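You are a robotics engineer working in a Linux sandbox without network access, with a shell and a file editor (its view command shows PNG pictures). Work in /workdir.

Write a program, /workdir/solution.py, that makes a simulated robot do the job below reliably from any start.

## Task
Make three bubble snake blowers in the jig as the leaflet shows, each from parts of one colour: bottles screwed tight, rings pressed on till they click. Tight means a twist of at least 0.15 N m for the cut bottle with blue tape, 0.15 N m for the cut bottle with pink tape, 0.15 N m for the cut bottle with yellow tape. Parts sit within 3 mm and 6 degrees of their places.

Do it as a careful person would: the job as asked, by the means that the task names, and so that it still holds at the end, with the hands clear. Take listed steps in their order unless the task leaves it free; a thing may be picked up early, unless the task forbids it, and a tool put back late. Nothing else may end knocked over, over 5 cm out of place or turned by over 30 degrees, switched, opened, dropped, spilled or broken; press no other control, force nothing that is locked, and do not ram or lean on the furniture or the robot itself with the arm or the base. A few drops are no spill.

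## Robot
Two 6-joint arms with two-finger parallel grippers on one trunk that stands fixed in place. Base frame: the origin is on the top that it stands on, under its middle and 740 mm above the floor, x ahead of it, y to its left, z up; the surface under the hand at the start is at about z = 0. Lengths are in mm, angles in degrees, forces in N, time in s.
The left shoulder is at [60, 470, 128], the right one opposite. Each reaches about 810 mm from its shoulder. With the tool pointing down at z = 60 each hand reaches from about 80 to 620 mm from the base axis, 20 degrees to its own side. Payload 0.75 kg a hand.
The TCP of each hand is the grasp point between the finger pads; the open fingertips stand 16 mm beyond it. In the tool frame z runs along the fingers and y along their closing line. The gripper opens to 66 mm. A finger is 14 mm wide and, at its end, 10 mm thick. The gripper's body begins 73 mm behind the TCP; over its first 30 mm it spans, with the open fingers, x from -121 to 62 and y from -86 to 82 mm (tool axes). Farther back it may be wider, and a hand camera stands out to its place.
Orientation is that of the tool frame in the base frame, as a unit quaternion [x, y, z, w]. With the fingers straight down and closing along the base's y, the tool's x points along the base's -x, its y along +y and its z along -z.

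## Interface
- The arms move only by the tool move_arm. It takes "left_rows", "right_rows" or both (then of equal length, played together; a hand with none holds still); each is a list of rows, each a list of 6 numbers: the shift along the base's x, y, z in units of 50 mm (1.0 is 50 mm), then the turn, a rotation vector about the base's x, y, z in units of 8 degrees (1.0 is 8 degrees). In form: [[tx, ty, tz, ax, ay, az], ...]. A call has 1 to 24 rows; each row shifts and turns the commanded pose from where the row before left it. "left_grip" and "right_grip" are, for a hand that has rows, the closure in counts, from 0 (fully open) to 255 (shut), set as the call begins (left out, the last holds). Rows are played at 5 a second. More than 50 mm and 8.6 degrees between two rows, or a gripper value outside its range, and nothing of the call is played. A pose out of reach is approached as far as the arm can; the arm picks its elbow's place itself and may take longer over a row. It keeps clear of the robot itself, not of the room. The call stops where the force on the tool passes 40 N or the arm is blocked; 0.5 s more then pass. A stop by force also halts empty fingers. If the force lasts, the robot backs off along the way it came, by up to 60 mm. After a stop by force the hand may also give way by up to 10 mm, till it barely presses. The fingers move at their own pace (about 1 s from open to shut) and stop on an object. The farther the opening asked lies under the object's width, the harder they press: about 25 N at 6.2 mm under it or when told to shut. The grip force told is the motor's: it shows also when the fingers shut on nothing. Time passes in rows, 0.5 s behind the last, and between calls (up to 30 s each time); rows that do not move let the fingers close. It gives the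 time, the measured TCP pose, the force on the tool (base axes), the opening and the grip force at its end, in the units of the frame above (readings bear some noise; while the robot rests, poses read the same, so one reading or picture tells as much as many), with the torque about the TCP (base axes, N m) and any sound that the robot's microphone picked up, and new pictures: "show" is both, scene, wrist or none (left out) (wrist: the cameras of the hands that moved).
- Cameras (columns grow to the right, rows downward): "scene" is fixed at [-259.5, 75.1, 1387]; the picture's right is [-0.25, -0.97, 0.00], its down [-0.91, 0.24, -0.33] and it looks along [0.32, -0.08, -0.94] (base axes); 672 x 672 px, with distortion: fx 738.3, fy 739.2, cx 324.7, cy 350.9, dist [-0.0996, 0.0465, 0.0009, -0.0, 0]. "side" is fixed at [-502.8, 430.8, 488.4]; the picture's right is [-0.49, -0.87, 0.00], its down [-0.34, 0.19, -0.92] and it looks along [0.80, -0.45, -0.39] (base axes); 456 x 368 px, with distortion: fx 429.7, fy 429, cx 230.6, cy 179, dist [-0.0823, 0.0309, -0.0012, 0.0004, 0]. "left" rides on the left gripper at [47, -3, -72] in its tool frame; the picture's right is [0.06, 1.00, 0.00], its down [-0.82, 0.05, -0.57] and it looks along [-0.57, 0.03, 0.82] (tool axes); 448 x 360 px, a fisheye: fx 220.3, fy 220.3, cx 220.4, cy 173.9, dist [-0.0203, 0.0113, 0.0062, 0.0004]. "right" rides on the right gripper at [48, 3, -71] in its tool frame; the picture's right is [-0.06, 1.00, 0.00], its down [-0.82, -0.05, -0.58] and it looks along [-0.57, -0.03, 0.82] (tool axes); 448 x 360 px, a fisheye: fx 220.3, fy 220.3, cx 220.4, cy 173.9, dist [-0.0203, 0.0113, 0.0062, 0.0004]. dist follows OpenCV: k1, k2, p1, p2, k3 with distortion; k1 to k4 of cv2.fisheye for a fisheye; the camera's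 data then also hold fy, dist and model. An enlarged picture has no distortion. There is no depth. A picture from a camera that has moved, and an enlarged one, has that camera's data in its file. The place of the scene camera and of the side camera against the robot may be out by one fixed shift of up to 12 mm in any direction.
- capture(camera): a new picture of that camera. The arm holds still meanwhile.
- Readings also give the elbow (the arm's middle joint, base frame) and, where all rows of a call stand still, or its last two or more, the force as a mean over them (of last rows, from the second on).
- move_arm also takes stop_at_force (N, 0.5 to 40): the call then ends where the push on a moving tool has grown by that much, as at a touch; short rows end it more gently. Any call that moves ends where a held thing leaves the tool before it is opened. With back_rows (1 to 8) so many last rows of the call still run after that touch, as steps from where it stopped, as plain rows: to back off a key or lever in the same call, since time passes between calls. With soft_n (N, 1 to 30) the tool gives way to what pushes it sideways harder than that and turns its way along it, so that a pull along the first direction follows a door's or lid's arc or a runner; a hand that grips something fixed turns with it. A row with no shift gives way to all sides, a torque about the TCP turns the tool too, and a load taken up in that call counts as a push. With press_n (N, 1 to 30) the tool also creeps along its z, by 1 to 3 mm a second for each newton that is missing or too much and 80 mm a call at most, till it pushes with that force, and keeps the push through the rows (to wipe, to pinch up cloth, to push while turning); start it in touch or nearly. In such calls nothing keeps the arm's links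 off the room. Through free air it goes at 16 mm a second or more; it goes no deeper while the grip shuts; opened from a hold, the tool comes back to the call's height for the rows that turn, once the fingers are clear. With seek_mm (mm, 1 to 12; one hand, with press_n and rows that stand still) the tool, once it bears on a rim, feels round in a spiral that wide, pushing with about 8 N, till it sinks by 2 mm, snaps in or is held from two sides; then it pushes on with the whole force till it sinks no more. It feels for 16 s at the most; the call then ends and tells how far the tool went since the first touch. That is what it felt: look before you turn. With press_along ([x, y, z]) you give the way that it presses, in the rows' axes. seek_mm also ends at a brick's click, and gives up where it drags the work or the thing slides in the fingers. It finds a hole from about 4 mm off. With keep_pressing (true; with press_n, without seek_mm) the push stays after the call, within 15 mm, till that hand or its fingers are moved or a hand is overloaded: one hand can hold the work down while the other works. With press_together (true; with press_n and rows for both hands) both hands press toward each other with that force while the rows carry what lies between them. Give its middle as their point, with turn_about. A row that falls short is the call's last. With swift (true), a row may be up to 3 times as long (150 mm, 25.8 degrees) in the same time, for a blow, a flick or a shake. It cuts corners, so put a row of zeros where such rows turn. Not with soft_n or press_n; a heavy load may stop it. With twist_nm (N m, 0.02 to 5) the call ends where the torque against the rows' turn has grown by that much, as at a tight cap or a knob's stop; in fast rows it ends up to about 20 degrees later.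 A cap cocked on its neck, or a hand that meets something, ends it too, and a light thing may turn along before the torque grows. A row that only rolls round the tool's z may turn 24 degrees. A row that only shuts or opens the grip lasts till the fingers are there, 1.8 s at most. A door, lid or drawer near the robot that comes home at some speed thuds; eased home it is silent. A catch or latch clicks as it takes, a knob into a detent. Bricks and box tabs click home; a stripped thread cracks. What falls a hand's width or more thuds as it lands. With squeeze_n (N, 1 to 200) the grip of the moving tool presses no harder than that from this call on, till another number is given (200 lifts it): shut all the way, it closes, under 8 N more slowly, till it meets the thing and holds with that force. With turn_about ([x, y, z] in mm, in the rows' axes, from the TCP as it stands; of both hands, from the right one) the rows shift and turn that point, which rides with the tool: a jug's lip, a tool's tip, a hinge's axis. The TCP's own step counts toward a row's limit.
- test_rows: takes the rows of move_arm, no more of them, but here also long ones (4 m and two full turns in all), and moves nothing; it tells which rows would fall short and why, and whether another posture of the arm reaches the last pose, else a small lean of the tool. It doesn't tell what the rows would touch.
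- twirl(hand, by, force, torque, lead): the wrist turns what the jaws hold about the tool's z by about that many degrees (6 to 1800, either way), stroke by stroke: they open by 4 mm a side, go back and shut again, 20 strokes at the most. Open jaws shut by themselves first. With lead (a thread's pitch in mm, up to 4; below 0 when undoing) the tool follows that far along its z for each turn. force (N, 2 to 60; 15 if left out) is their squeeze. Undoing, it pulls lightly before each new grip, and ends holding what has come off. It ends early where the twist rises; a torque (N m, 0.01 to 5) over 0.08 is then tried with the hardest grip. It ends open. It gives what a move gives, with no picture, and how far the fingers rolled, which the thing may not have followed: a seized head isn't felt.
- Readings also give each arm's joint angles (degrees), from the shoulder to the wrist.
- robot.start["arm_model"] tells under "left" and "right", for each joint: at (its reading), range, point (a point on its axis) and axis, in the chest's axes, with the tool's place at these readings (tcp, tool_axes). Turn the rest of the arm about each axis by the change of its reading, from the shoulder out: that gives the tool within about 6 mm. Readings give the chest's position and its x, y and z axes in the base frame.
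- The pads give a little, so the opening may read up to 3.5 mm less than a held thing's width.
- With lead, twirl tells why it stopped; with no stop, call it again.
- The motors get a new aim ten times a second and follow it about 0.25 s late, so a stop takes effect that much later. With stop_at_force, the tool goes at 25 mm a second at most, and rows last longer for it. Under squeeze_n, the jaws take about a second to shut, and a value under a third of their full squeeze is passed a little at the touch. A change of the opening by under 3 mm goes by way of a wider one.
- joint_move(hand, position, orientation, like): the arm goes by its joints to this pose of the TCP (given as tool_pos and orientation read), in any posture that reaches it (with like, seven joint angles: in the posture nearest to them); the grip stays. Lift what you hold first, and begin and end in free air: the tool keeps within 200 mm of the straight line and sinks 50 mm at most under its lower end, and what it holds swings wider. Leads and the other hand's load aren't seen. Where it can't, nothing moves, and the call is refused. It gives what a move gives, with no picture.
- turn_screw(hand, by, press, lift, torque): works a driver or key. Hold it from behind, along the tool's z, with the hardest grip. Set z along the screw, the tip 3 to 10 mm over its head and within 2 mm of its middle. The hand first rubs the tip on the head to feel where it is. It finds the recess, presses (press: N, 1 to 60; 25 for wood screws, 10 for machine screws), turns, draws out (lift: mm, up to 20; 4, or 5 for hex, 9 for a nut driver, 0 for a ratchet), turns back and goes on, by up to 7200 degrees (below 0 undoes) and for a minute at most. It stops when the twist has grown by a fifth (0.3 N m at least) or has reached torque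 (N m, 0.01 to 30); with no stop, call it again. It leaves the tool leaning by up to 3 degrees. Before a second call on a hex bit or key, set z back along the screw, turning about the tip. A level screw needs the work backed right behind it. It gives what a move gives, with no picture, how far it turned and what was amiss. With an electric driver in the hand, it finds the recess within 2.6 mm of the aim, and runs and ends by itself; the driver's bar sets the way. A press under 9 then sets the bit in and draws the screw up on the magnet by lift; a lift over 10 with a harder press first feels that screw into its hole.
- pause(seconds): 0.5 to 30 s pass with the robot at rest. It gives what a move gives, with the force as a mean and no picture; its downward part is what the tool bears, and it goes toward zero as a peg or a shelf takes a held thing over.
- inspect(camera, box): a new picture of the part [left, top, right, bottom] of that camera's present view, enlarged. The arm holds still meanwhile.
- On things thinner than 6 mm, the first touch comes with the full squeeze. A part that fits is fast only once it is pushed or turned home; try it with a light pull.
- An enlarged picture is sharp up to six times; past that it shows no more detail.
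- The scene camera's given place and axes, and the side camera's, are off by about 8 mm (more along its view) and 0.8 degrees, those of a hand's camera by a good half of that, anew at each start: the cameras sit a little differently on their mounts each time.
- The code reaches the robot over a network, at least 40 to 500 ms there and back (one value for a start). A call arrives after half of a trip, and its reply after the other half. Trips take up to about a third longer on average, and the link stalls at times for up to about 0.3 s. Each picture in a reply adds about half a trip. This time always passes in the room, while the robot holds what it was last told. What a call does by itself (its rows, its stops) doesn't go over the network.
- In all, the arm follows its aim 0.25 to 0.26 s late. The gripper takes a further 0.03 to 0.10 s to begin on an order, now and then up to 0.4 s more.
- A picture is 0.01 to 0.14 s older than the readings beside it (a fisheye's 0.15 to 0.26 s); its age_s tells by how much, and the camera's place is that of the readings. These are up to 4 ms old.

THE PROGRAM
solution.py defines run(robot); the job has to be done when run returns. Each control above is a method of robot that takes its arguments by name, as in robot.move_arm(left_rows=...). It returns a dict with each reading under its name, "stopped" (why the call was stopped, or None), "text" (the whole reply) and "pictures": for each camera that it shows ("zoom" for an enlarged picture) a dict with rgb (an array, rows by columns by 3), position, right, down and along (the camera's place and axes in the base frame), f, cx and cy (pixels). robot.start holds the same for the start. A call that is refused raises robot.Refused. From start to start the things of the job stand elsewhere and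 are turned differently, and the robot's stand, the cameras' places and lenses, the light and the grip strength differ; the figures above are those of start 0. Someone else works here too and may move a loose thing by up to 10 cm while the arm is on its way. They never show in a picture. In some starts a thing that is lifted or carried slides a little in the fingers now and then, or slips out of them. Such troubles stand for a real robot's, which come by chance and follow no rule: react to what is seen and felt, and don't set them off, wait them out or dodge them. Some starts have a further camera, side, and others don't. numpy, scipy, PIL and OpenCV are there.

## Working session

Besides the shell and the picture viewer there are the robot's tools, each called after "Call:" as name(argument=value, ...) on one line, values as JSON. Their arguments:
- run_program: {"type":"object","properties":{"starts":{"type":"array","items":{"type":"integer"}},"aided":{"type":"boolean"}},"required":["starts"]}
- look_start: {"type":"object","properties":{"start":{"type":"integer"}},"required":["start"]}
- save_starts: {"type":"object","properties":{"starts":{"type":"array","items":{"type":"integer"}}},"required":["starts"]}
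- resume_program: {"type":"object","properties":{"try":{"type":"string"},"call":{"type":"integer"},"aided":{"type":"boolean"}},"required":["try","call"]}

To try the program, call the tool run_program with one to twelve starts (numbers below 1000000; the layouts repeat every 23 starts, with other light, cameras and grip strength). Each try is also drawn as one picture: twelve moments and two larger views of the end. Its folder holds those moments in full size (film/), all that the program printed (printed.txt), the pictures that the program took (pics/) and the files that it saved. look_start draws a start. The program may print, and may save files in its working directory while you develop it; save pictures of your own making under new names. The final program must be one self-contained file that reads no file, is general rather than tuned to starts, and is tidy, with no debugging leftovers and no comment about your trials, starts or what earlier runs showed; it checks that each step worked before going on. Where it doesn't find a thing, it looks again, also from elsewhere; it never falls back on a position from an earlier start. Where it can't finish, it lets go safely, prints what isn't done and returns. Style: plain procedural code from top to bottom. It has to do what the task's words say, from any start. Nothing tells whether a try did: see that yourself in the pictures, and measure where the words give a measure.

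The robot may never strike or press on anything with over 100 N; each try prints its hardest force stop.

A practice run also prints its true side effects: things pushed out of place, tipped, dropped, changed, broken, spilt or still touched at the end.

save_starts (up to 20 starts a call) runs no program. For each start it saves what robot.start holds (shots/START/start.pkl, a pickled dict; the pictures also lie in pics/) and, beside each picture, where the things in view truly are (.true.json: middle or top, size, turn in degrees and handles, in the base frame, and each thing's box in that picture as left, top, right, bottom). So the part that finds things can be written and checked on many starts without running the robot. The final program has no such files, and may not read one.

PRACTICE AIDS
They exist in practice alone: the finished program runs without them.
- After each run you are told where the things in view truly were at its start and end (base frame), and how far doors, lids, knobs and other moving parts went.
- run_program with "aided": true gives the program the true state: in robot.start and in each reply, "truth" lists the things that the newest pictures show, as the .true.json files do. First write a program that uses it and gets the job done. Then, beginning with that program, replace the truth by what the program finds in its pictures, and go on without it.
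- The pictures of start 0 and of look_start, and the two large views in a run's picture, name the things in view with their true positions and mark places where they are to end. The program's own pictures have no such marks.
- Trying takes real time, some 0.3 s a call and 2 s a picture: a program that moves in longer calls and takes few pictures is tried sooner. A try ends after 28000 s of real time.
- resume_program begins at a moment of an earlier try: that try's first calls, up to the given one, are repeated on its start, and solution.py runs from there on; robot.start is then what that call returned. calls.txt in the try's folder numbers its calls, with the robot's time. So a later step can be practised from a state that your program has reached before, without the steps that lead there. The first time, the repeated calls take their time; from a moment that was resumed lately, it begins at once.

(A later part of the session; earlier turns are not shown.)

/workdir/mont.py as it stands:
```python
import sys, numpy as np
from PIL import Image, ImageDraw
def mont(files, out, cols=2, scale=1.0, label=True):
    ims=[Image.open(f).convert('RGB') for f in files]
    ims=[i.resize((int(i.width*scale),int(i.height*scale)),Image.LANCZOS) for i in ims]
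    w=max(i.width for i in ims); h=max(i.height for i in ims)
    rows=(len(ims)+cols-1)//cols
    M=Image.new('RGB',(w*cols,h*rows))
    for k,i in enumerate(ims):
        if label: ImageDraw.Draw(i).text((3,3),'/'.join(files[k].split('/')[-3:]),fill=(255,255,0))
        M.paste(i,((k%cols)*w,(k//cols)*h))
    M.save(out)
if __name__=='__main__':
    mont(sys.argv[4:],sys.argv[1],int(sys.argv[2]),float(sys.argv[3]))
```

Call:
run_program(starts=[12,14,16,17,18,22], aided=true)

```text
start 12: the program ran to its end; ended at 1665 s after 918 calls; force stops 0; side effects: none; picture: runs/026_start12/film.png
truly, at the start (base frame, mm): blue mouthpiece middle [237.0, 436.0, 22.0], turned -7.0 degrees; one-way valve middle [13.0, 299.0, 13.0], turned -39.0 degrees; blue terry hood middle [17.0, -188.0, 11.0], turned -172.0 degrees; pink mouthpiece middle [287.0, 194.0, 22.0], turned 175.0 degrees; one-way valve middle [385.0, 109.0, 13.0], turned -67.0 degrees; pink terry hood middle [162.0, -160.0, 11.0], turned -174.0 degrees; yellow mouthpiece middle [91.0, 36.0, 22.0], turned -91.0 degrees; one-way valve middle [89.0, 213.0, 13.0], turned -60.0 degrees; yellow terry hood middle [296.0, -399.0, 11.0], turned 50.0 degrees; cut bottle with blue tape middle [458.0, 452.0, 58.0], turned 153.0 degrees; blue clamp ring middle [274.0, -240.0, 7.0], turned -55.0 degrees; cut bottle with pink tape middle [438.0, 33.0, 58.0], turned 146.0 degrees; pink clamp ring middle [299.0, -525.0, 7.0], turned -156.0 degrees; cut bottle with yellow tape middle [488.0, 270.0, 58.0], turned 32.0 degrees; yellow clamp ring middle [414.0, -163.0, 7.0], turned -150.0 degrees; peg board middle [415.0, 290.0, 17.0], turned -90.0 degrees
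truly, at the end (base frame, mm): blue mouthpiece middle [305.0, 105.0, 35.0], turned -32.0 degrees; one-way valve middle [304.0, 1.0, 56.0], turned 85.0 degrees; blue terry hood middle [305.0, 106.0, 152.0], turned -126.0 degrees; pink mouthpiece middle [305.0, 0.0, 35.0], turned 149.0 degrees; one-way valve middle [305.0, -106.0, 56.0], turned -123.0 degrees; pink terry hood middle [305.0, 0.0, 152.0], turned 165.0 degrees; yellow mouthpiece middle [305.0, -105.0, 35.0], turned -92.0 degrees; one-way valve middle [304.0, 105.0, 56.0], turned -36.0 degrees; yellow terry hood middle [305.0, -105.0, 152.0], turned 84.0 degrees; cut bottle with blue tape middle [305.0, 105.0, 103.0], turned -144.0 degrees; blue clamp ring middle [305.0, 105.0, 158.0], turned -126.0 degrees; cut bottle with pink tape middle [305.0, 0.0, 103.0], turned -172.0 degrees; pink clamp ring middle [305.0, 0.0, 158.0], turned -119.0 degrees; cut bottle with yellow tape middle [305.0, -105.0, 103.0], turned 70.0 degrees; yellow clamp ring middle [305.0, -105.0, 158.0], turned -134.0 degrees; peg board middle [415.0, 290.0, 17.0], turned -90.0 degrees
259s the blue mouthpiece does not go home
363s the blue mouthpiece does not go home
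514s the orange valve does not go home
696s the orange valve does not sit right
1369s out of reach of the right arm
1664s All three blowers are assembled.

start 14: the program ran to its end; ended at 510 s after 270 calls; force stops 0; side effects: none; picture: runs/026_start14/film.png
truly, at the start (base frame, mm): blue mouthpiece middle [406.0, 489.0, 22.0], turned -75.0 degrees; one-way valve middle [249.0, 236.0, 13.0], turned -89.0 degrees; blue terry hood middle [121.0, -175.0, 11.0], turned -108.0 degrees; pink mouthpiece middle [451.0, 100.0, 22.0], turned -68.0 degrees; one-way valve middle [288.0, 293.0, 13.0], turned -134.0 degrees; pink terry hood middle [505.0, -233.0, 11.0], turned -103.0 degrees; yellow mouthpiece middle [157.0, 310.0, 22.0], turned 163.0 degrees; one-way valve middle [236.0, 496.0, 13.0], turned 119.0 degrees; yellow terry hood middle [207.0, -294.0, 11.0], turned 25.0 degrees; cut bottle with blue tape middle [210.0, -20.0, 58.0], turned -101.0 degrees; blue clamp ring middle [431.0, -8.0, 7.0], turned 157.0 degrees; cut bottle with pink tape middle [201.0, 128.0, 58.0], turned 175.0 degrees; pink clamp ring middle [334.0, -459.0, 7.0], turned -19.0 degrees; cut bottle with yellow tape middle [410.0, 263.0, 72.0], turned 27.0 degrees; yellow clamp ring middle [221.0, -145.0, 7.0], turned 134.0 degrees; peg board middle [415.0, 290.0, 17.0], turned -90.0 degrees
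truly, at the end (base frame, mm): blue mouthpiece middle [305.0, 105.0, 35.0], turned -149.0 degrees; one-way valve middle [249.0, 236.0, 13.0], turned -89.0 degrees; blue terry hood middle [121.0, -175.0, 11.0], turned -108.0 degrees; pink mouthpiece middle [306.0, 0.0, 35.0], turned -90.0 degrees; one-way valve middle [288.0, 293.0, 13.0], turned -134.0 degrees; pink terry hood middle [505.0, -233.0, 11.0], turned -103.0 degrees; yellow mouthpiece middle [125.0, -78.0, 22.0], turned -14.0 degrees; one-way valve middle [236.0, 496.0, 13.0], turned 119.0 degrees; yellow terry hood middle [207.0, -294.0, 11.0], turned 25.0 degrees; cut bottle with blue tape middle [210.0, -20.0, 58.0], turned -101.0 degrees; blue clamp ring middle [431.0, -8.0, 7.0], turned 157.0 degrees; cut bottle with pink tape middle [201.0, 128.0, 58.0], turned 175.0 degrees; pink clamp ring middle [334.0, -459.0, 7.0], turned -19.0 degrees; cut bottle with yellow tape middle [410.0, 263.0, 72.0], turned 27.0 degrees; yellow clamp ring middle [221.0, -145.0, 7.0], turned 134.0 degrees; peg board middle [415.0, 290.0, 17.0], turned -90.0 degrees
217s stopped in row 5 (left hand): the held thing left the tool; the commanded pose is now the measured one
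379s the yellow mouthpiece does not go home
412s the fingers did not close on the yellow mouthpiece
441s the fingers did not close on the yellow mouthpiece
472s the fingers did not close on the yellow mouthpiece
502s the fingers did not close on the yellow mouthpiece
510s Not done: yellow mouthpiece, blue valve, pink valve, yellow valve, blue bottle, pink bottle, yellow bottle, blue hood, pink hood, yellow hood, blue ring, pink ring, yellow ring

start 16: the program ran to its end; ended at 1493 s after 777 calls; force stops 1, the hardest at 40 N; side effects: none; picture: runs/026_start16/film.png
truly, at the start (base frame, mm): blue mouthpiece middle [202.0, 269.0, 22.0], turned -14.0 degrees; one-way valve middle [180.0, 106.0, 13.0], turned 136.0 degrees; blue terry hood middle [147.0, -149.0, 11.0], turned 34.0 degrees; pink mouthpiece middle [163.0, -4.0, 22.0], turned -125.0 degrees; one-way valve middle [125.0, 262.0, 13.0], turned -82.0 degrees; pink terry hood middle [14.0, -115.0, 11.0], turned -163.0 degrees; yellow mouthpiece middle [376.0, -111.0, 22.0], turned -63.0 degrees; one-way valve middle [454.0, 239.0, 13.0], turned 63.0 degrees; yellow terry hood middle [449.0, -400.0, 11.0], turned -57.0 degrees; cut bottle with blue tape middle [290.0, 348.0, 58.0], turned 170.0 degrees; blue clamp ring middle [334.0, -371.0, 7.0], turned 120.0 degrees; cut bottle with pink tape middle [342.0, 86.0, 58.0], turned 1.0 degrees; pink clamp ring middle [228.0, -496.0, 7.0], turned 169.0 degrees; cut bottle with yellow tape middle [219.0, 181.0, 58.0], turned 71.0 degrees; yellow clamp ring middle [229.0, -291.0, 7.0], turned 167.0 degrees; peg board middle [365.0, 240.0, 17.0], turned -90.0 degrees
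truly, at the end (base frame, mm): blue mouthpiece middle [255.0, 55.0, 35.0], turned -32.0 degrees; one-way valve middle [255.0, -156.0, 56.0], turned 139.0 degrees; blue terry hood middle [255.0, 55.0, 152.0], turned 54.0 degrees; pink mouthpiece middle [255.0, -50.0, 35.0], turned 90.0 degrees; one-way valve middle [254.0, 55.0, 56.0], turned -88.0 degrees; pink terry hood middle [254.0, -51.0, 152.0], turned -49.0 degrees; yellow mouthpiece middle [255.0, -155.0, 35.0], turned -32.0 degrees; one-way valve middle [255.0, -50.0, 56.0], turned 12.0 degrees; yellow terry hood middle [255.0, -156.0, 152.0], turned -15.0 degrees; cut bottle with blue tape middle [255.0, 55.0, 103.0], turned -108.0 degrees; blue clamp ring middle [255.0, 55.0, 158.0], turned 180.0 degrees; cut bottle with pink tape middle [255.0, -50.0, 103.0], turned 45.0 degrees; pink clamp ring middle [255.0, -50.0, 158.0], turned -97.0 degrees; cut bottle with yellow tape middle [255.0, -155.0, 103.0], turned 98.0 degrees; yellow clamp ring middle [255.0, -155.0, 158.0], turned -175.0 degrees; peg board middle [365.0, 240.0, 17.0], turned -90.0 degrees
211s the pink mouthpiece does not go home
1392s stopped in row 1 (right hand): the force on the tool passed its limit at 40 N (the readings are from after the stop); the commanded pose is now the measured one
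1493s All three blowers are assembled.

start 17: the program ran to its end; ended at 1274 s after 749 calls; force stops 0; side effects: sb ring pink is still touched; picture: runs/026_start17/film.png
truly, at the start (base frame, mm): blue mouthpiece middle [203.0, 447.0, 22.0], turned -110.0 degrees; one-way valve middle [313.0, 283.0, 13.0], turned -160.0 degrees; blue terry hood middle [111.0, -334.0, 11.0], turned -110.0 degrees; pink mouthpiece middle [186.0, 91.0, 22.0], turned -14.0 degrees; one-way valve middle [143.0, 171.0, 13.0], turned 125.0 degrees; pink terry hood middle [233.0, -98.0, 11.0], turned -13.0 degrees; yellow mouthpiece middle [393.0, 61.0, 22.0], turned -96.0 degrees; one-way valve middle [235.0, 177.0, 13.0], turned -95.0 degrees; yellow terry hood middle [233.0, -198.0, 11.0], turned -110.0 degrees; cut bottle with blue tape middle [191.0, 293.0, 58.0], turned -110.0 degrees; blue clamp ring middle [426.0, -137.0, 7.0], turned 84.0 degrees; cut bottle with pink tape middle [268.0, 25.0, 70.0], turned 157.0 degrees; pink clamp ring middle [322.0, -451.0, 7.0], turned 143.0 degrees; cut bottle with yellow tape middle [474.0, 145.0, 58.0], turned -2.0 degrees; yellow clamp ring middle [428.0, -247.0, 7.0], turned -143.0 degrees; peg board middle [415.0, 290.0, 17.0], turned -90.0 degrees
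truly, at the end (base frame, mm): blue mouthpiece middle [305.0, 105.0, 35.0], turned -93.0 degrees; one-way valve middle [306.0, -105.0, 56.0], turned 125.0 degrees; blue terry hood middle [305.0, 105.0, 152.0], turned 59.0 degrees; pink mouthpiece middle [305.0, 0.0, 35.0], turned 90.0 degrees; one-way valve middle [304.0, 1.0, 56.0], turned 155.0 degrees; pink terry hood middle [305.0, 0.0, 152.0], turned 136.0 degrees; yellow mouthpiece middle [305.0, -105.0, 35.0], turned -92.0 degrees; one-way valve middle [305.0, 106.0, 56.0], turned -78.0 degrees; yellow terry hood middle [305.0, -105.0, 152.0], turned -70.0 degrees; cut bottle with blue tape middle [305.0, 105.0, 103.0], turned 16.0 degrees; blue clamp ring middle [426.0, -137.0, 7.0], turned 84.0 degrees; cut bottle with pink tape middle [305.0, 0.0, 103.0], turned -79.0 degrees; pink clamp ring middle [259.0, -476.0, 260.0], turned 144.0 degrees; cut bottle with yellow tape middle [305.0, -105.0, 103.0], turned 57.0 degrees; yellow clamp ring middle [305.0, -105.0, 158.0], turned -111.0 degrees; peg board middle [415.0, 290.0, 17.0], turned -90.0 degrees
448s the orange valve does not go home
1260s out of reach of the right arm
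1260s no place to put the pink ring down
1260s no place to put the pink ring down
1260s no place to put the pink ring down
1260s no place to put the pink ring down
1260s no place to put the pink ring down
1260s no place to put the pink ring down
1274s Not done: blue ring, pink ring

start 18: the program ran to its end; ended at 1168 s after 634 calls; force stops 0; side effects: none; picture: runs/026_start18/film.png
truly, at the start (base frame, mm): blue mouthpiece middle [339.0, 79.0, 22.0], turned -119.0 degrees; one-way valve middle [123.0, 137.0, 13.0], turned -25.0 degrees; blue terry hood middle [391.0, -437.0, 11.0], turned 66.0 degrees; pink mouthpiece middle [306.0, 415.0, 22.0], turned -1.0 degrees; one-way valve middle [432.0, 72.0, 13.0], turned -69.0 degrees; pink terry hood middle [287.0, -454.0, 11.0], turned 59.0 degrees; yellow mouthpiece middle [447.0, -20.0, 22.0], turned 82.0 degrees; one-way valve middle [239.0, 265.0, 13.0], turned -120.0 degrees; yellow terry hood middle [141.0, -202.0, 11.0], turned -23.0 degrees; cut bottle with blue tape middle [199.0, 40.0, 58.0], turned 130.0 degrees; blue clamp ring middle [333.0, -573.0, 7.0], turned -47.0 degrees; cut bottle with pink tape middle [217.0, 381.0, 58.0], turned 6.0 degrees; pink clamp ring middle [233.0, -108.0, 7.0], turned -57.0 degrees; cut bottle with yellow tape middle [474.0, 320.0, 58.0], turned 4.0 degrees; yellow clamp ring middle [531.0, -476.0, 7.0], turned 148.0 degrees; peg board middle [422.0, 232.0, 17.0], turned -87.0 degrees
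truly, at the end (base frame, mm): blue mouthpiece middle [305.0, 5.0, 35.0], turned -151.0 degrees; one-way valve middle [304.0, 6.0, 56.0], turned -17.0 degrees; blue terry hood middle [305.0, 5.0, 152.0], turned 126.0 degrees; pink mouthpiece middle [305.0, -100.0, 35.0], turned 28.0 degrees; one-way valve middle [305.0, -100.0, 56.0], turned -103.0 degrees; pink terry hood middle [305.0, -100.0, 152.0], turned 115.0 degrees; yellow mouthpiece middle [305.0, -205.0, 35.0], turned 148.0 degrees; one-way valve middle [306.0, -205.0, 56.0], turned -17.0 degrees; yellow terry hood middle [305.0, -205.0, 152.0], turned -49.0 degrees; cut bottle with blue tape middle [305.0, 5.0, 103.0], turned -100.0 degrees; blue clamp ring middle [305.0, 5.0, 158.0], turned -49.0 degrees; cut bottle with pink tape middle [305.0, -100.0, 103.0], turned -1.0 degrees; pink clamp ring middle [305.0, -100.0, 158.0], turned -158.0 degrees; cut bottle with yellow tape middle [305.0, -205.0, 103.0], turned -19.0 degrees; yellow clamp ring middle [305.0, -205.0, 158.0], turned -166.0 degrees; peg board middle [422.0, 232.0, 17.0], turned -87.0 degrees
1168s All three blowers are assembled.

start 22: the program ran to its end; ended at 1295 s after 689 calls; force stops 1, the hardest at 42 N; side effects: none; picture: runs/026_start22/film.png
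truly, at the start (base frame, mm): blue mouthpiece middle [535.0, 416.0, 22.0], turned 25.0 degrees; one-way valve middle [491.0, 199.0, 13.0], turned -174.0 degrees; blue terry hood middle [362.0, -327.0, 11.0], turned 63.0 degrees; pink mouthpiece middle [241.0, 402.0, 22.0], turned -153.0 degrees; one-way valve middle [135.0, 343.0, 13.0], turned -171.0 degrees; pink terry hood middle [449.0, -158.0, 11.0], turned -109.0 degrees; yellow mouthpiece middle [321.0, 625.0, 22.0], turned -38.0 degrees; one-way valve middle [596.0, 464.0, 13.0], turned 78.0 degrees; yellow terry hood middle [157.0, -52.0, 11.0], turned 164.0 degrees; cut bottle with blue tape middle [251.0, 305.0, 58.0], turned 46.0 degrees; blue clamp ring middle [255.0, -250.0, 7.0], turned 166.0 degrees; cut bottle with pink tape middle [189.0, 209.0, 58.0], turned 25.0 degrees; pink clamp ring middle [145.0, -308.0, 7.0], turned 166.0 degrees; cut bottle with yellow tape middle [299.0, 498.0, 58.0], turned -159.0 degrees; yellow clamp ring middle [415.0, 22.0, 7.0], turned 26.0 degrees; peg board middle [415.0, 390.0, 17.0], turned -90.0 degrees
truly, at the end (base frame, mm): blue mouthpiece middle [305.0, 205.0, 35.0], turned -31.0 degrees; one-way valve middle [305.0, 101.0, 56.0], turned -89.0 degrees; blue terry hood middle [304.0, 205.0, 152.0], turned 153.0 degrees; pink mouthpiece middle [305.0, 100.0, 35.0], turned -152.0 degrees; one-way valve middle [304.0, -4.0, 56.0], turned 125.0 degrees; pink terry hood middle [305.0, 100.0, 152.0], turned -66.0 degrees; yellow mouthpiece middle [305.0, -5.0, 35.0], turned -152.0 degrees; one-way valve middle [304.0, 205.0, 56.0], turned 27.0 degrees; yellow terry hood middle [305.0, -5.0, 152.0], turned 141.0 degrees; cut bottle with blue tape middle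 [305.0, 205.0, 103.0], turned 106.0 degrees; blue clamp ring middle [305.0, 205.0, 158.0], turned -119.0 degrees; cut bottle with pink tape middle [305.0, 100.0, 103.0], turned 146.0 degrees; pink clamp ring middle [305.0, 100.0, 158.0], turned 75.0 degrees; cut bottle with yellow tape middle [305.0, -5.0, 103.0], turned -105.0 degrees; yellow clamp ring middle [305.0, -5.0, 158.0], turned 62.0 degrees; peg board middle [415.0, 390.0, 17.0], turned -90.0 degrees
1071s stopped in row 1 (right hand): the force on the tool passed its limit at 42 N (the readings are from after the stop); the commanded pose is now the measured one
1295s All three blowers are assembled.
```

```bash
cd /workdir
cat sh.sh; grep -n "PRINT\|PLAN" runs/026_start12/log.txt | cut -c1-200 | head -40
```

```text
#!/bin/bash
# compact view of a run's log: sh.sh RUN [all]
if [ -z "$2" ]; then grep -v "^#" runs/$1/log.txt | cut -c1-230; grep "STOP\|sound" runs/$1/log.txt | cut -c1-260; else grep -v "inspect" runs/$1/log.txt | cut -c1-260; fi
13:    PLAN ('mouthpiece', 'pink') at [282.6 193.3  -0.6] lean [0. 0.] yaw -5.5 cost 2.8 left tilt 0 socket pink -> [300.1   1.7  12.4] lean [0.1 0. ] yaw -30.1 cpu 304
54:    PLAN ('mouthpiece', 'yellow') at [85.9 36.4 -0.4] lean [0. 0.] yaw 28.8 cost 2.8 right tilt 0 socket yellow -> [ 300.  -103.3   12.5] lean [0.1 0. ] yaw 29.9 cpu 313
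105:    PLAN ('mouthpiece', 'blue') at [231.9 436.    0.5] lean [0. 0.] yaw -7.8 cost 2.8 left tilt 0 socket blue -> [300.2 106.7  12.4] lean [0.1 0. ] yaw -30.1 cpu 318
177:PRINT the blue mouthpiece does not go home
199:    PLAN ('mouthpiece', 'blue') at [195.3 -55.8  -1.5] lean [0. 0.] yaw -60.6 cost 2.9 left tilt 0 socket blue -> [300.2 106.7  12.4] lean [0.1 0. ] yaw -30.1 cpu 331
270:PRINT the blue mouthpiece does not go home
291:    PLAN ('mouthpiece', 'blue') at [194.7 -62.4  -1.5] lean [0. 0.] yaw -36.7 cost 2.9 left tilt 0 socket blue -> [300.2 106.7  12.4] lean [0.1 0. ] yaw -30.1 cpu 345
336:    PLAN ('valve', 'orange') at [380.2 109.2  -0.3] lean [0. 0.] yaw -7.1 cost 2.0 left tilt 0 socket blue -> [300.3 106.7  42.4] lean [0.1 0. ] yaw -10.1 cpu 353
421:PRINT the orange valve does not go home
447:    PLAN ('valve', 'orange') at [ 84.6 214.   -0.1] lean [0. 0.] yaw -3.0 cost 2.0 left tilt 0 socket blue -> [300.3 106.7  42.4] lean [0.1 0. ] yaw 29.9 cpu 368
490:    PLAN ('valve', 'orange') at [118.4  74.3  -0.8] lean [0. 0.] yaw -39.5 cost 2.0 right tilt 0 socket yellow -> [ 300.1 -103.3   42.5] lean [0.1 0. ] yaw -70.1 cpu 375
540:    PLAN ('valve', 'orange') at [  4.1 298.4  -1.6] lean [0. 0.] yaw 4.6 cost 2.7 left tilt 15 socket pink -> [300.2   1.7  42.4] lean [0.1 0. ] yaw 129.9 cpu 379
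585:PRINT the orange valve does not sit right
587:    PLAN ('valve', 'orange') at [300.2   1.7  42.4] lean [0.1 0. ] yaw 129.9 cost 4.7 right tilt 0 socket pink -> [300.2   1.7  42.4] lean [0.1 0. ] yaw 129.9 cpu 389
631:    PLAN ('bottle', 'blue') at [453.  450.3  -2.8] lean [0. 0.] yaw 0.2 cost 2.0 left tilt 0 socket blue -> [300.3 106.7  44.1] lean [0.1 0. ] yaw -50.1 cpu 400
713:PRINT blue bottle: turned by 741 degrees, to a twist of 0.34 N m
721:    PLAN ('bottle', 'pink') at [432.8  32.9  -3.1] lean [0. 0.] yaw 4.9 cost 6.7 left tilt 15 socket None -> [135.  75.   0.] lean [0. 0.] yaw -20.0 cpu 420
761:    PLAN ('bottle', 'pink') at [133.6  78.9  -0.9] lean [0. 0.] yaw -17.9 cost 2.2 left tilt 0 socket pink -> [300.2   1.7  44.1] lean [0.1 0. ] yaw -10.1 cpu 430
846:PRINT pink bottle: turned by 807 degrees, to a twist of 0.36 N m
854:    PLAN ('bottle', 'yellow') at [482.8 269.9  -2.7] lean [0. 0.] yaw -0.5 cost 6.0 left tilt 0 socket None -> [150.   0.   0.] lean [0. 0.] yaw -60.0 cpu 449
889:    PLAN ('bottle', 'yellow') at [149.3   3.1  -0. ] lean [0. 0.] yaw -59.9 cost 2.0 right tilt 0 socket yellow -> [ 300.1 -103.3   44.2] lean [0.1 0. ] yaw -90.1 cpu 459
968:PRINT yellow bottle: turned by 746 degrees, to a twist of 0.38 N m
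976:    PLAN ('hood', 'yellow') at [ 289.8 -396.    -0.4] lean [0. 0.] yaw 0.6 cost 2.2 right tilt 0 socket yellow -> [ 300.3 -103.2  140.2] lean [0.1 0. ] yaw 36.7 cpu 474
1021:    PLAN ('hood', 'pink') at [ 157.5 -157.2   -0. ] lean [0. 0.] yaw -1.2 cost 2.7 right tilt 0 socket pink -> [300.4   1.8 140.1] lean [0.1 0. ] yaw -42.8 cpu 480
1046:PRINT out of reach of the right arm
1067:    PLAN ('hood', 'pink') at [149.7  -0.5  -0.9] lean [0. 0.] yaw 0.1 cost 2.7 left tilt 0 socket pink -> [300.4   1.8 140.1] lean [0.1 0. ] yaw -22.8 cpu 488
1118:    PLAN ('hood', 'blue') at [  12.8 -185.    -1.4] lean [0. 0.] yaw 16.5 cost 4.7 left tilt 30 socket blue -> [300.5 106.8 140.1] lean [0.1 0. ] yaw 63.6 cpu 495
1160:    PLAN ('ring', 'yellow') at [ 408.6 -159.2   -1. ] lean [0. 0.] yaw 0.0 cost 3.0 right tilt 0 socket yellow -> [ 300.3 -103.2  151.2] lean [0.1 0. ] yaw 16.7 cpu 503
1203:    PLAN ('ring', 'pink') at [ 293.5 -519.1    2.3] lean [0. 0.] yaw -1.4 cost 3.0 right tilt 0 socket pink -> [300.4   1.8 151.1] lean [0.1 0. ] yaw 37.2 cpu 511
1247:    PLAN ('ring', 'blue') at [ 269.  -237.6   -0.7] lean [0. 0.] yaw -0.1 cost 6.8 right tilt 30 socket blue -> [300.5 106.8 151.1] lean [0.1 0. ] yaw -76.4 cpu 520
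1297:PRINT All three blowers are assembled.
```

View /workdir/runs/026_start18/film.png

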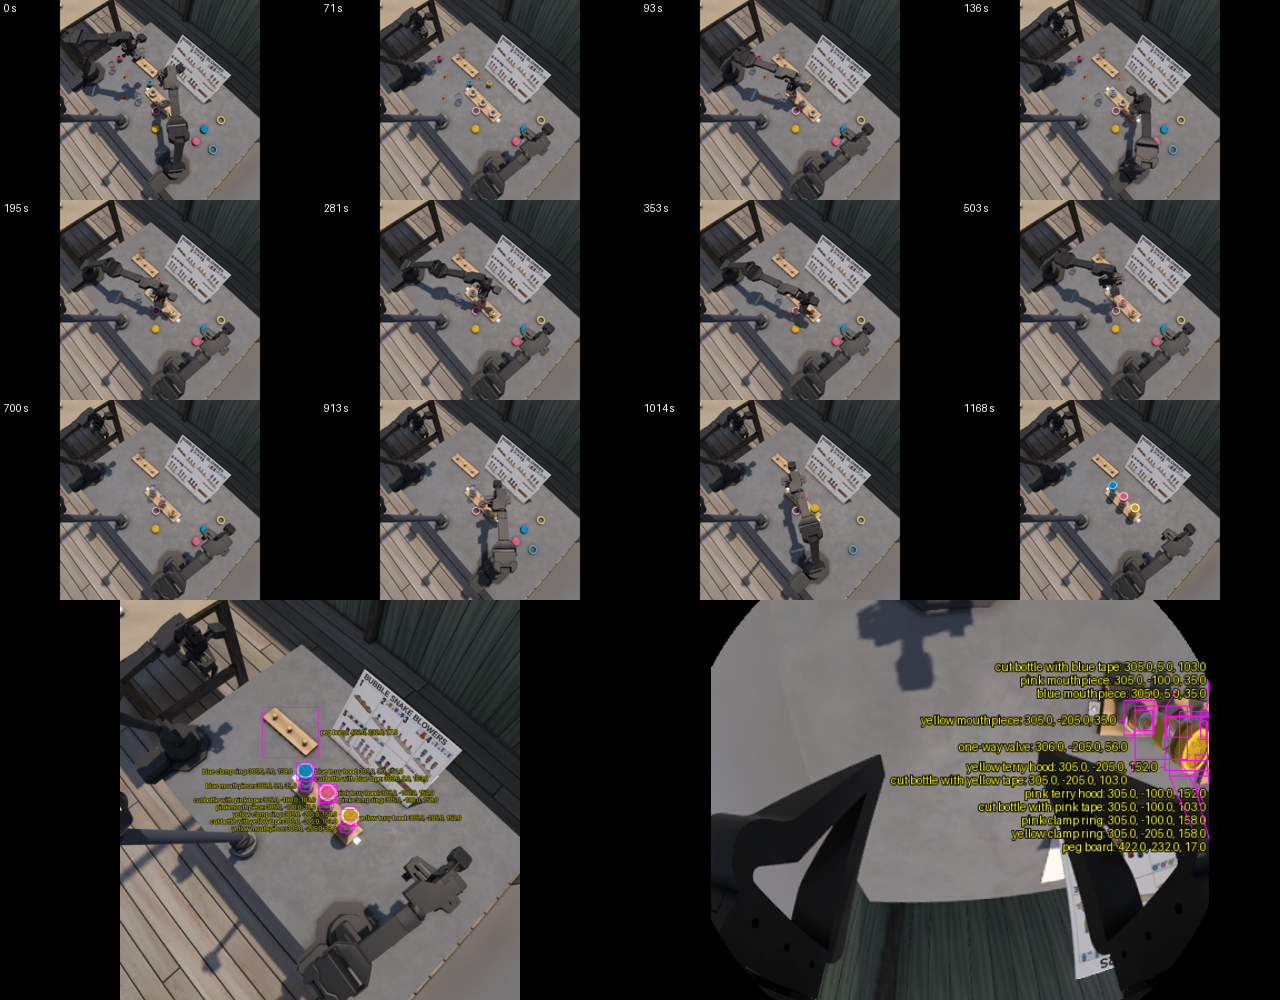

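```bash
cd /workdir && sed -n 105,200p runs/026_start12/log.txt | grep -v "inspect\|zoom<\|#.*settle<\|measure_in_hand<" | cut -c1-235
```

```text
    PLAN ('mouthpiece', 'blue') at [231.9 436.    0.5] lean [0. 0.] yaw -7.8 cost 2.8 left tilt 0 socket blue -> [300.2 106.7  12.4] lean [0.1 0. ] yaw -30.1 cpu 318
#76 181s travel<send_home  right_rows=15  | [ 279.6 -487.1  259. ] F[5 0 2] Tq[0.07, -0.15, 0.0] w47.7 g0  
#77 182s set_fingers<pick  left_rows=1 squeeze_n=200 left_grip=49  | [271.8 482.2 262.4] F[ 2 -1  0] Tq[0.1, 0.07, 0.01] w53.0 g0  
#78 184s travel<pick  left_rows=7  | [239.4 438.9 104.2] F[ 4 -2  1] Tq[-0.04, 0.15, 0.0] w53.0 g0  
    fit0080 pick mouthpiece-blue ok n1 sup 0.55 match 0.94 moved [-0.3 -0.3 -2.1] [0.2 0.7 1. ] -> [231.5 435.6  -1.6] lean [ 0.7 -0.2] yaw -6.8 TRUE [237 436  22] tilt 0 err [-5.2 -0.5 -1.7]
    settle True miss [-0.5 -0.5  0.4] [ 0.3  0.1 -0.1]
    settle True miss [-0.3  0.3 -1.2] [-0.1  0.2 -0.1]
#86 193s set_fingers<take_hold  left_rows=1 squeeze_n=20 left_grip=255  | [242.1 436.   49.5] F[-3  1  2] Tq[0.01, 0.24, 0.05] w33.9 g20  
#87 195s lift<pick  left_rows=7  | [243.  436.4  96.6] F[ 2  0 -5] Tq[-0.03, -0.19, -0.02] w33.9 g20  
#88 201s travel<sight_seat  left_rows=24  | [303.2  71.3 101.3] F[-4  8 -1] Tq[-0.07, -0.11, -0.03] w33.9 g19  
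#89 202s travel<sight_seat  left_rows=1  | [293.6  53.8  96.3] F[-2  4  0] Tq[0.03, 0.11, -0.03] w33.9 g20  
    fit0091 sight_seat socket ok n5 sup 0.39 match 0.00 moved [ 0.7 -1.5 -0.7] [ 0.   0.2 -0. ] -> [300.9 105.2  -0.9] lean [ 0.3 -0. ] yaw -30.1 
#92 207s travel<bring_over  left_rows=4  | [307.1 101.1 102.1] F[ 5 -9 -1] Tq[0.19, 0.05, 0.01] w33.9 g20  
    fit0095 measure_in_hand mouthpiece-blue ok n1 sup 0.56 match 0.85 moved [ 2.3 -0.5  2.8] [-5.8 -6.7 -1. ] -> [302.5 106.9  52.8] lean [-6.1  4.9] yaw -30.5 TRUE [304 108  74] tilt 0 err [-3.8  0.8  0.5]
    settle True miss [-0.1  0.7 -2.5] [ 0.2  0.1 -0.1]
#101 217s lower<push_home  left_rows=4  | [312.   93.8  78. ] F[ 4 -2 12] Tq[0.17, 0.27, 0.01] w33.9 g20  
    lower to 11.0 got 18.4 off [ 1.9 -2.7]
#102 219s lower<push_home  left_rows=6  | [315.2  90.6  73.1] F[ 6 -9 17] Tq[0.13, 0.17, 0.05] w34.1 g20  
    lower to 1.0 got 13.2 off [ 5.9 -6.8]
#103 221s lift<install  left_rows=5  | [315.4  90.6 108.1] F[ 1 -1 -4] Tq[-0.12, -0.14, -0.03] w34.0 g20  
#104 223s travel<sight_seat  left_rows=6  | [358.4  82.7 102.8] F[-4  4  0] Tq[-0.01, 0.02, 0.0] w34.0 g20  
    fit0106 sight_seat socket ok n5 sup 0.38 match 0.00 moved [ 0.6 -1.6 -0.5] [-0.  -0.2  0.1] -> [300.8 105.1  -0.7] lean [-0.1  0. ] yaw -30.0 
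#107 228s travel<bring_over  left_rows=6  | [310.8  96.8 107. ] F[ 1 -1  2] Tq[0.15, 0.05, 0.0] w34.0 g20  
    fit0110 measure_in_hand mouthpiece-blue ok n1 sup 0.44 match 0.89 moved [-3.6  4.   1.4] [5.9 5.1 1. ] -> [297.3 110.1  60.1] lean [ 5.3 -5.9] yaw -29.0 TRUE [302 108  83] tilt 24 err [-2.7 -0.1 -1.2]
    settle True miss [-0.5  0.5  0.3] [-0.1 -0.  -0.1]
#113 235s lower<push_home  left_rows=5  | [309.4  95.   77.5] F[ 0  1 11] Tq[0.27, 0.11, -0.04] w33.8 g20  
    lower to 11.0 got 17.1 off [ 0.1 -1.7]
#114 237s lower<push_home  left_rows=6  | [312.3  91.7  74.8] F[ 1 -1 16] Tq[0.22, 0.28, 0.12] w33.8 g20  
    lower to 1.0 got 14.1 off [ 3.7 -5.8]
#115 238s lift<install  left_rows=5  | [312.8  91.5 107.4] F[ 0 -2 -4] Tq[-0.09, -0.16, -0.02] w33.8 g20  
#116 241s travel<sight_seat  left_rows=5  | [295.   49.1 101.2] F[-4  7 -1] Tq[-0.12, -0.01, 0.02] w33.8 g20  
    fit0118 sight_seat socket ok n5 sup 0.38 match 0.00 moved [ 0.7 -1.5 -0.4] [-0.   0.2 -0. ] -> [300.9 105.2  -0.6] lean [0.3 0. ] yaw -30.1 
#119 246s travel<bring_over  left_rows=5  | [310.1  97.5 106.4] F[ 3 -6 -2] Tq[-0.02, -0.08, 0.0] w33.8 g20  
    fit0122 measure_in_hand mouthpiece-blue ok n7 sup 0.29 match 0.87 moved [-4.2  3.9 -0.4] [ 5.4  6.5 -3.6] -> [297.1 110.4  58. ] lean [ 6.3 -5.6] yaw -33.7 TRUE [303 109  84] tilt 29 err [-3.5 -0.8 -4.4]
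    settle True miss [-0.2  0.1  0.3] [-0.  -0.1  0.2]
#126 255s lower<push_home  left_rows=5  | [308.8  94.4  77.6] F[ 1 -1 10] Tq[0.23, 0.25, 0.02] w33.8 g20  
    lower to 11.0 got 14.4 off [ 0.6 -3. ]
#127 257s lower<push_home  left_rows=5  | [311.7  92.   75.1] F[ 3 -3 16] Tq[0.18, 0.27, 0.08] w34.0 g20  
    lower to 1.0 got 11.7 off [ 4.3 -6.2]
#128 259s lift<install  left_rows=5  | [312.1  91.6 109.6] F[ 1 -1 -4] Tq[-0.08, -0.14, -0.02] w34.0 g20  
PRINT the blue mouthpiece does not go home
#129 264s travel<bring_over  left_rows=14  | [197.2 -70.3  92. ] F[-1 11 -1] Tq[-0.13, -0.09, 0.01] w34.0 g20  
    fit0132 measure_in_hand mouthpiece-blue ok n7 sup 0.31 match 0.91 moved [-3.3  8.8  2.6] [20.6  6.7 -0.7] -> [190.9 -51.2  43.4] lean [  6.7 -20.3] yaw -59.8 TRUE [197 -57  66] tilt 26 err [-3.5 -1.9 -2.3]
    settle True miss [-0.6 -0.3 -2.7] [ 0.2 -0.  -0. ]
#137 274s lower<set_down  left_rows=2  | [192.2 -62.   53.9] F[0 1 2] Tq[0.09, -0.05, -0.01] w34.0 g20  
    lower to 3.0 got 0.8 off [-0.1  1.3]
#138 276s lower<set_down  left_rows=2  | [192.3 -62.3  51.5] F[-1  4  7] Tq[0.23, 0.09, 0.04] w34.0 g20  
    lower to -3.0 got -1.6 off [0.1 0.8]
#139 276s let_go<set_down  left_rows=1  | [192.3 -62.5  51.5] F[ 0 -1  5] Tq[0.11, 0.06, 0.02] w34.0 g20  
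#140 278s set_fingers<let_go  left_rows=1 squeeze_n=200 left_grip=72  | [192.5 -63.4  52. ] F[ 1 -2  0] Tq[0.16, 0.1, 0.07] w47.6 g0  
#141 281s lift<let_go  left_rows=7  | [195.3 -64.8  99.1] F[ 1 -2 -5] Tq[-0.17, 0.05, 0.01] w47.6 g0  
    fit0143 set_down mouthpiece-blue ok n1 sup 0.56 match 0.95 moved [ 0.2  3.4 -1.5] [-0.2  0.5 -0.6] -> [195.3 -55.8  -1.5] lean [0.5 0.2] yaw -60.6 TRUE [199 -55  22] tilt 0 err [-3.5 -0.8 -1.6]
CHECKPOINT call 143
    PLAN ('mouthpiece', 'blue') at [195.3 -55.8  -1.5] lean [0. 0.] yaw -60.6 cost 2.9 left tilt 0 socket blue -> [300.2 106.7  12.4] lean [0.1 0. ] yaw -30.1 cpu 331
#144 285s set_fingers<pick  left_rows=1 squeeze_n=200 left_grip=49  | [194.8 -65.5 101.3] F[ 0 -3 -4] Tq[-0.08, -0.1, -0.04] w53.8 g0  
```

```bash
cd /workdir && R=runs/026_start12; python3 mont.py tmp/m.png 4 0.75 $R/fit0080.jpg $R/fit0091.jpg $R/fit0095.jpg $R/fit0110.jpg $R/fit0122.jpg $R/fit0132.jpg $(grep measure_in_hand $R/log.txt | grep "mouthpiece" | awk '{print "'$R'/"$1".jpg"}' | sed -n '1p;3p'); grep "fit.*mouthpiece" $R/log.txt | cut -c1-220 | sed -n '1,8p;15,30p'
```

```text
    fit0013 pick mouthpiece-pink ok n5 sup 0.46 match 0.84 moved [ 0.   1.4 -1.4] [0.8 0.6 0.3] -> [282.6 194.7  -2. ] lean [ 0.6 -0.8] yaw -5.1 TRUE [287 194  22] tilt 0 err [-4.1  0.4 -2.1]
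    fit0025 measure_in_hand mouthpiece-pink ok n1 sup 0.64 match 0.69 moved [-0.2  0.5  1.3] [-0.4  0.4 -0.1] -> [301.2   3.5  55. ] lean [ 0.9 -0.3] yaw -30.1 TRUE [305   4  79] tilt 0 err [-3.5 -0.6 -2.1]
    fit0032 measure_in_hand mouthpiece-pink ok n7 sup 0.52 match 0.76 moved [ 2.3 -0.5 -1.5] [-0.2 -2.7  0.2] -> [303.1  -0.4  11.4] lean [-2.6  0.3] yaw -29.8 TRUE [305   0  36] tilt 1 err [-2.8 -0.3 -2.7]
    fit0037 stays_at mouthpiece-pink ok n1 sup 0.62 match 0.83 moved [ 1.   0.4 -0.6] [ 0.6 -1.   0.2] -> [302.    0.6  11. ] lean [-0.9 -0.6] yaw -29.8 TRUE [305   0  35] tilt 0 err [-3.3  0.3 -2.1]
    fit0042 pick mouthpiece-yellow ok n1 sup 0.54 match 0.95 moved [ 0.7  3.8 -3. ] [-0.1  0.2 -0. ] -> [86.5 40.3 -3.4] lean [0.2 0.1] yaw 28.8 TRUE [91 36 22] tilt 0 err [-4.4  4.3 -3.5]
    fit0058 measure_in_hand mouthpiece-yellow ok n1 sup 0.54 match 0.94 moved [-1.  -2.7 -0.3] [-6.5  2.7 -0.8] -> [ 299.1 -103.1   60.6] lean [2.9 6.3] yaw 28.8 TRUE [ 305 -105   85] tilt 0 err [-4.8  4.3 -2.7]
    fit0070 measure_in_hand mouthpiece-yellow ok n1 sup 0.52 match 0.88 moved [0.2 0.3 1. ] [ 4.1 -2.  -0.2] -> [ 300.  -101.4   14.7] lean [-1.8 -4.2] yaw 29.4 TRUE [ 305 -105   38] tilt 7 err [-5.7  2.  -1.5]
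    fit0075 stays_at mouthpiece-yellow ok n1 sup 0.58 match 0.93 moved [-0.2 -0.1  0.1] [-0.6  0.4  0.7] -> [ 299.9 -101.8   11. ] lean [0.5 0.6] yaw 30.6 TRUE [ 305 -105   35] tilt 0 err [-4.9  3.4 -2.1]
    fit0147 pick mouthpiece-blue ok n1 sup 0.55 match 0.93 moved [-0.   0.6  0.3] [ 0.5  0.3 -0.7] -> [195.3 -55.3  -1.2] lean [ 0.3 -0.6] yaw -61.3 TRUE [199 -55  22] tilt 0 err [-3.6 -0.5 -1.3]
    fit0162 measure_in_hand mouthpiece-blue ok n1 sup 0.55 match 0.83 moved [ 1.5 -0.4  5. ] [-7.6 -5.6 10.4] -> [302.1 103.5  67.9] lean [-6.6  7.4] yaw -18.9 TRUE [304 106  89] tilt 1 err [-4.4  0.4  0.5]
    fit0175 measure_in_hand mouthpiece-blue ok n6 sup 0.53 match 0.91 moved [-2.8  6.9  0.5] [16.3  7.8 -0.7] -> [295.9 113.5  59.5] lean [  7.9 -16.4] yaw -29.2 TRUE [302 108  82] tilt 23 err [-3.1 -0.7 -1.7]
    fit0188 measure_in_hand mouthpiece-blue ok n7 sup 0.24 match 0.91 moved [-4.   6.4  1.5] [16.4 11.7  1. ] -> [296.1 113.1  58. ] lean [ 11.8 -16.2] yaw -27.3 TRUE [302 109  83] tilt 25 err [-1.4 -2.1 -4.5]
    fit0199 measure_in_hand mouthpiece-blue ok n3 sup 0.47 match 0.93 moved [-5.6 10.6  5.6] [18.9  8.5  0.4] -> [189.  -48.7  50.3] lean [  8.2 -18.9] yaw -37.8 TRUE [195 -56  71] tilt 21 err [-2.9  0.1 -0.3]
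    fit0209 set_down mouthpiece-blue ok n1 sup 0.59 match 0.96 moved [ 0.7 -1.4 -1.5] [-0.4  0.1  3.3] -> [194.7 -62.4  -1.5] lean [0.1 0.4] yaw -36.7 TRUE [197 -61  22] tilt 0 err [-2.2 -1.3 -1.6]
    fit0213 pick mouthpiece-blue ok n1 sup 0.57 match 0.93 moved [-1.1  1.3  0.2] [ 0.5  0.3 -3.6] -> [193.6 -61.1  -1.2] lean [ 0.2 -0.5] yaw -40.3 TRUE [197 -61  22] tilt 0 err [-3.3 -0.3 -1.3]
    fit0226 measure_in_hand mouthpiece-blue ok n1 sup 0.68 match 0.84 moved [ 0.1 -1.3  1.6] [-2.6 -0.3 -0.8] -> [300.9 103.6  60.2] lean [-0.4  2.8] yaw -31.1 TRUE [304 105  83] tilt 1 err [-3.2 -0.4 -0.9]
    fit0236 measure_in_hand mouthpiece-blue ok n1 sup 0.54 match 0.88 moved [-0.9  2.7  1. ] [3.2 0.7 0.4] -> [299.9 108.3  13.1] lean [ 0.8 -3.6] yaw -29.5 TRUE [305 105  35] tilt 1 err [-4.8  1.9 -0.1]
    fit0241 stays_at mouthpiece-blue ok n1 sup 0.58 match 0.92 moved [ 0.7 -1.1  0.6] [-2.4 -1.7 -0.2] -> [301.6 103.9  12.3] lean [-1.6  2.5] yaw -30.2 TRUE [304 105  35] tilt 0 err [-3.  -0.2 -0.8]
    fit0254 sight_seat mouthpiece-blue ok n1 sup 0.60 match 0.89 moved [ 0.  -1.3 -0.7] [ 0.1  0.3 -0.1] -> [300.3 105.5  11.7] lean [ 0.4 -0.1] yaw -30.2 TRUE [304 105  35] tilt 0 err [-3.6  0.4 -1.4]
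    fit0270 sight_seat mouthpiece-blue ok n1 sup 0.55 match 0.90 moved [ 0.3 -0.7 -1.7] [ 0.8  0.1 -0. ] -> [300.6 106.   10.8] lean [ 0.2 -0.8] yaw -30.1 TRUE [305 105  35] tilt 0 err [-4.3  0.7 -2.4]
    fit0288 sight_seat mouthpiece-blue ok n1 sup 0.57 match 0.91 moved [ 0.3 -1.  -1.7] [ 0.7 -0.1 -0.2] -> [300.5 105.7  10.7] lean [ 0.  -0.7] yaw -30.3 TRUE [305 105  35] tilt 0 err [-4.4  0.4 -2.4]
    fit0335 sight_seat mouthpiece-blue ok n5 sup 0.41 match 0.91 moved [ 0.4 -1.   0.1] [-0.9 -0.3  0.2] -> [300.7 105.7  12.6] lean [-0.2  0.9] yaw -29.9 TRUE [305 105  35] tilt 0 err [-4.4  1.1 -0.6]
    fit0366 sight_seat mouthpiece-yellow ok n1 sup 0.62 match 0.93 moved [ 0.1  2.2 -0.8] [0.3 0.3 0.5] -> [ 300.1 -101.1   11.7] lean [ 0.4 -0.3] yaw 30.5 TRUE [ 305 -105   35] tilt 0 err [-4.7  3.8 -1.4]
    fit0404 sight_seat mouthpiece-pink ok n5 sup 0.46 match 0.63 moved [ 0.3 -1.4 -1. ] [ 0.5 -0.7 -0.5] -> [300.4   0.3  11.4] lean [-0.6 -0.5] yaw -30.5 TRUE [305   0  35] tilt 0 err [-4.8  0.2 -1.7]
```

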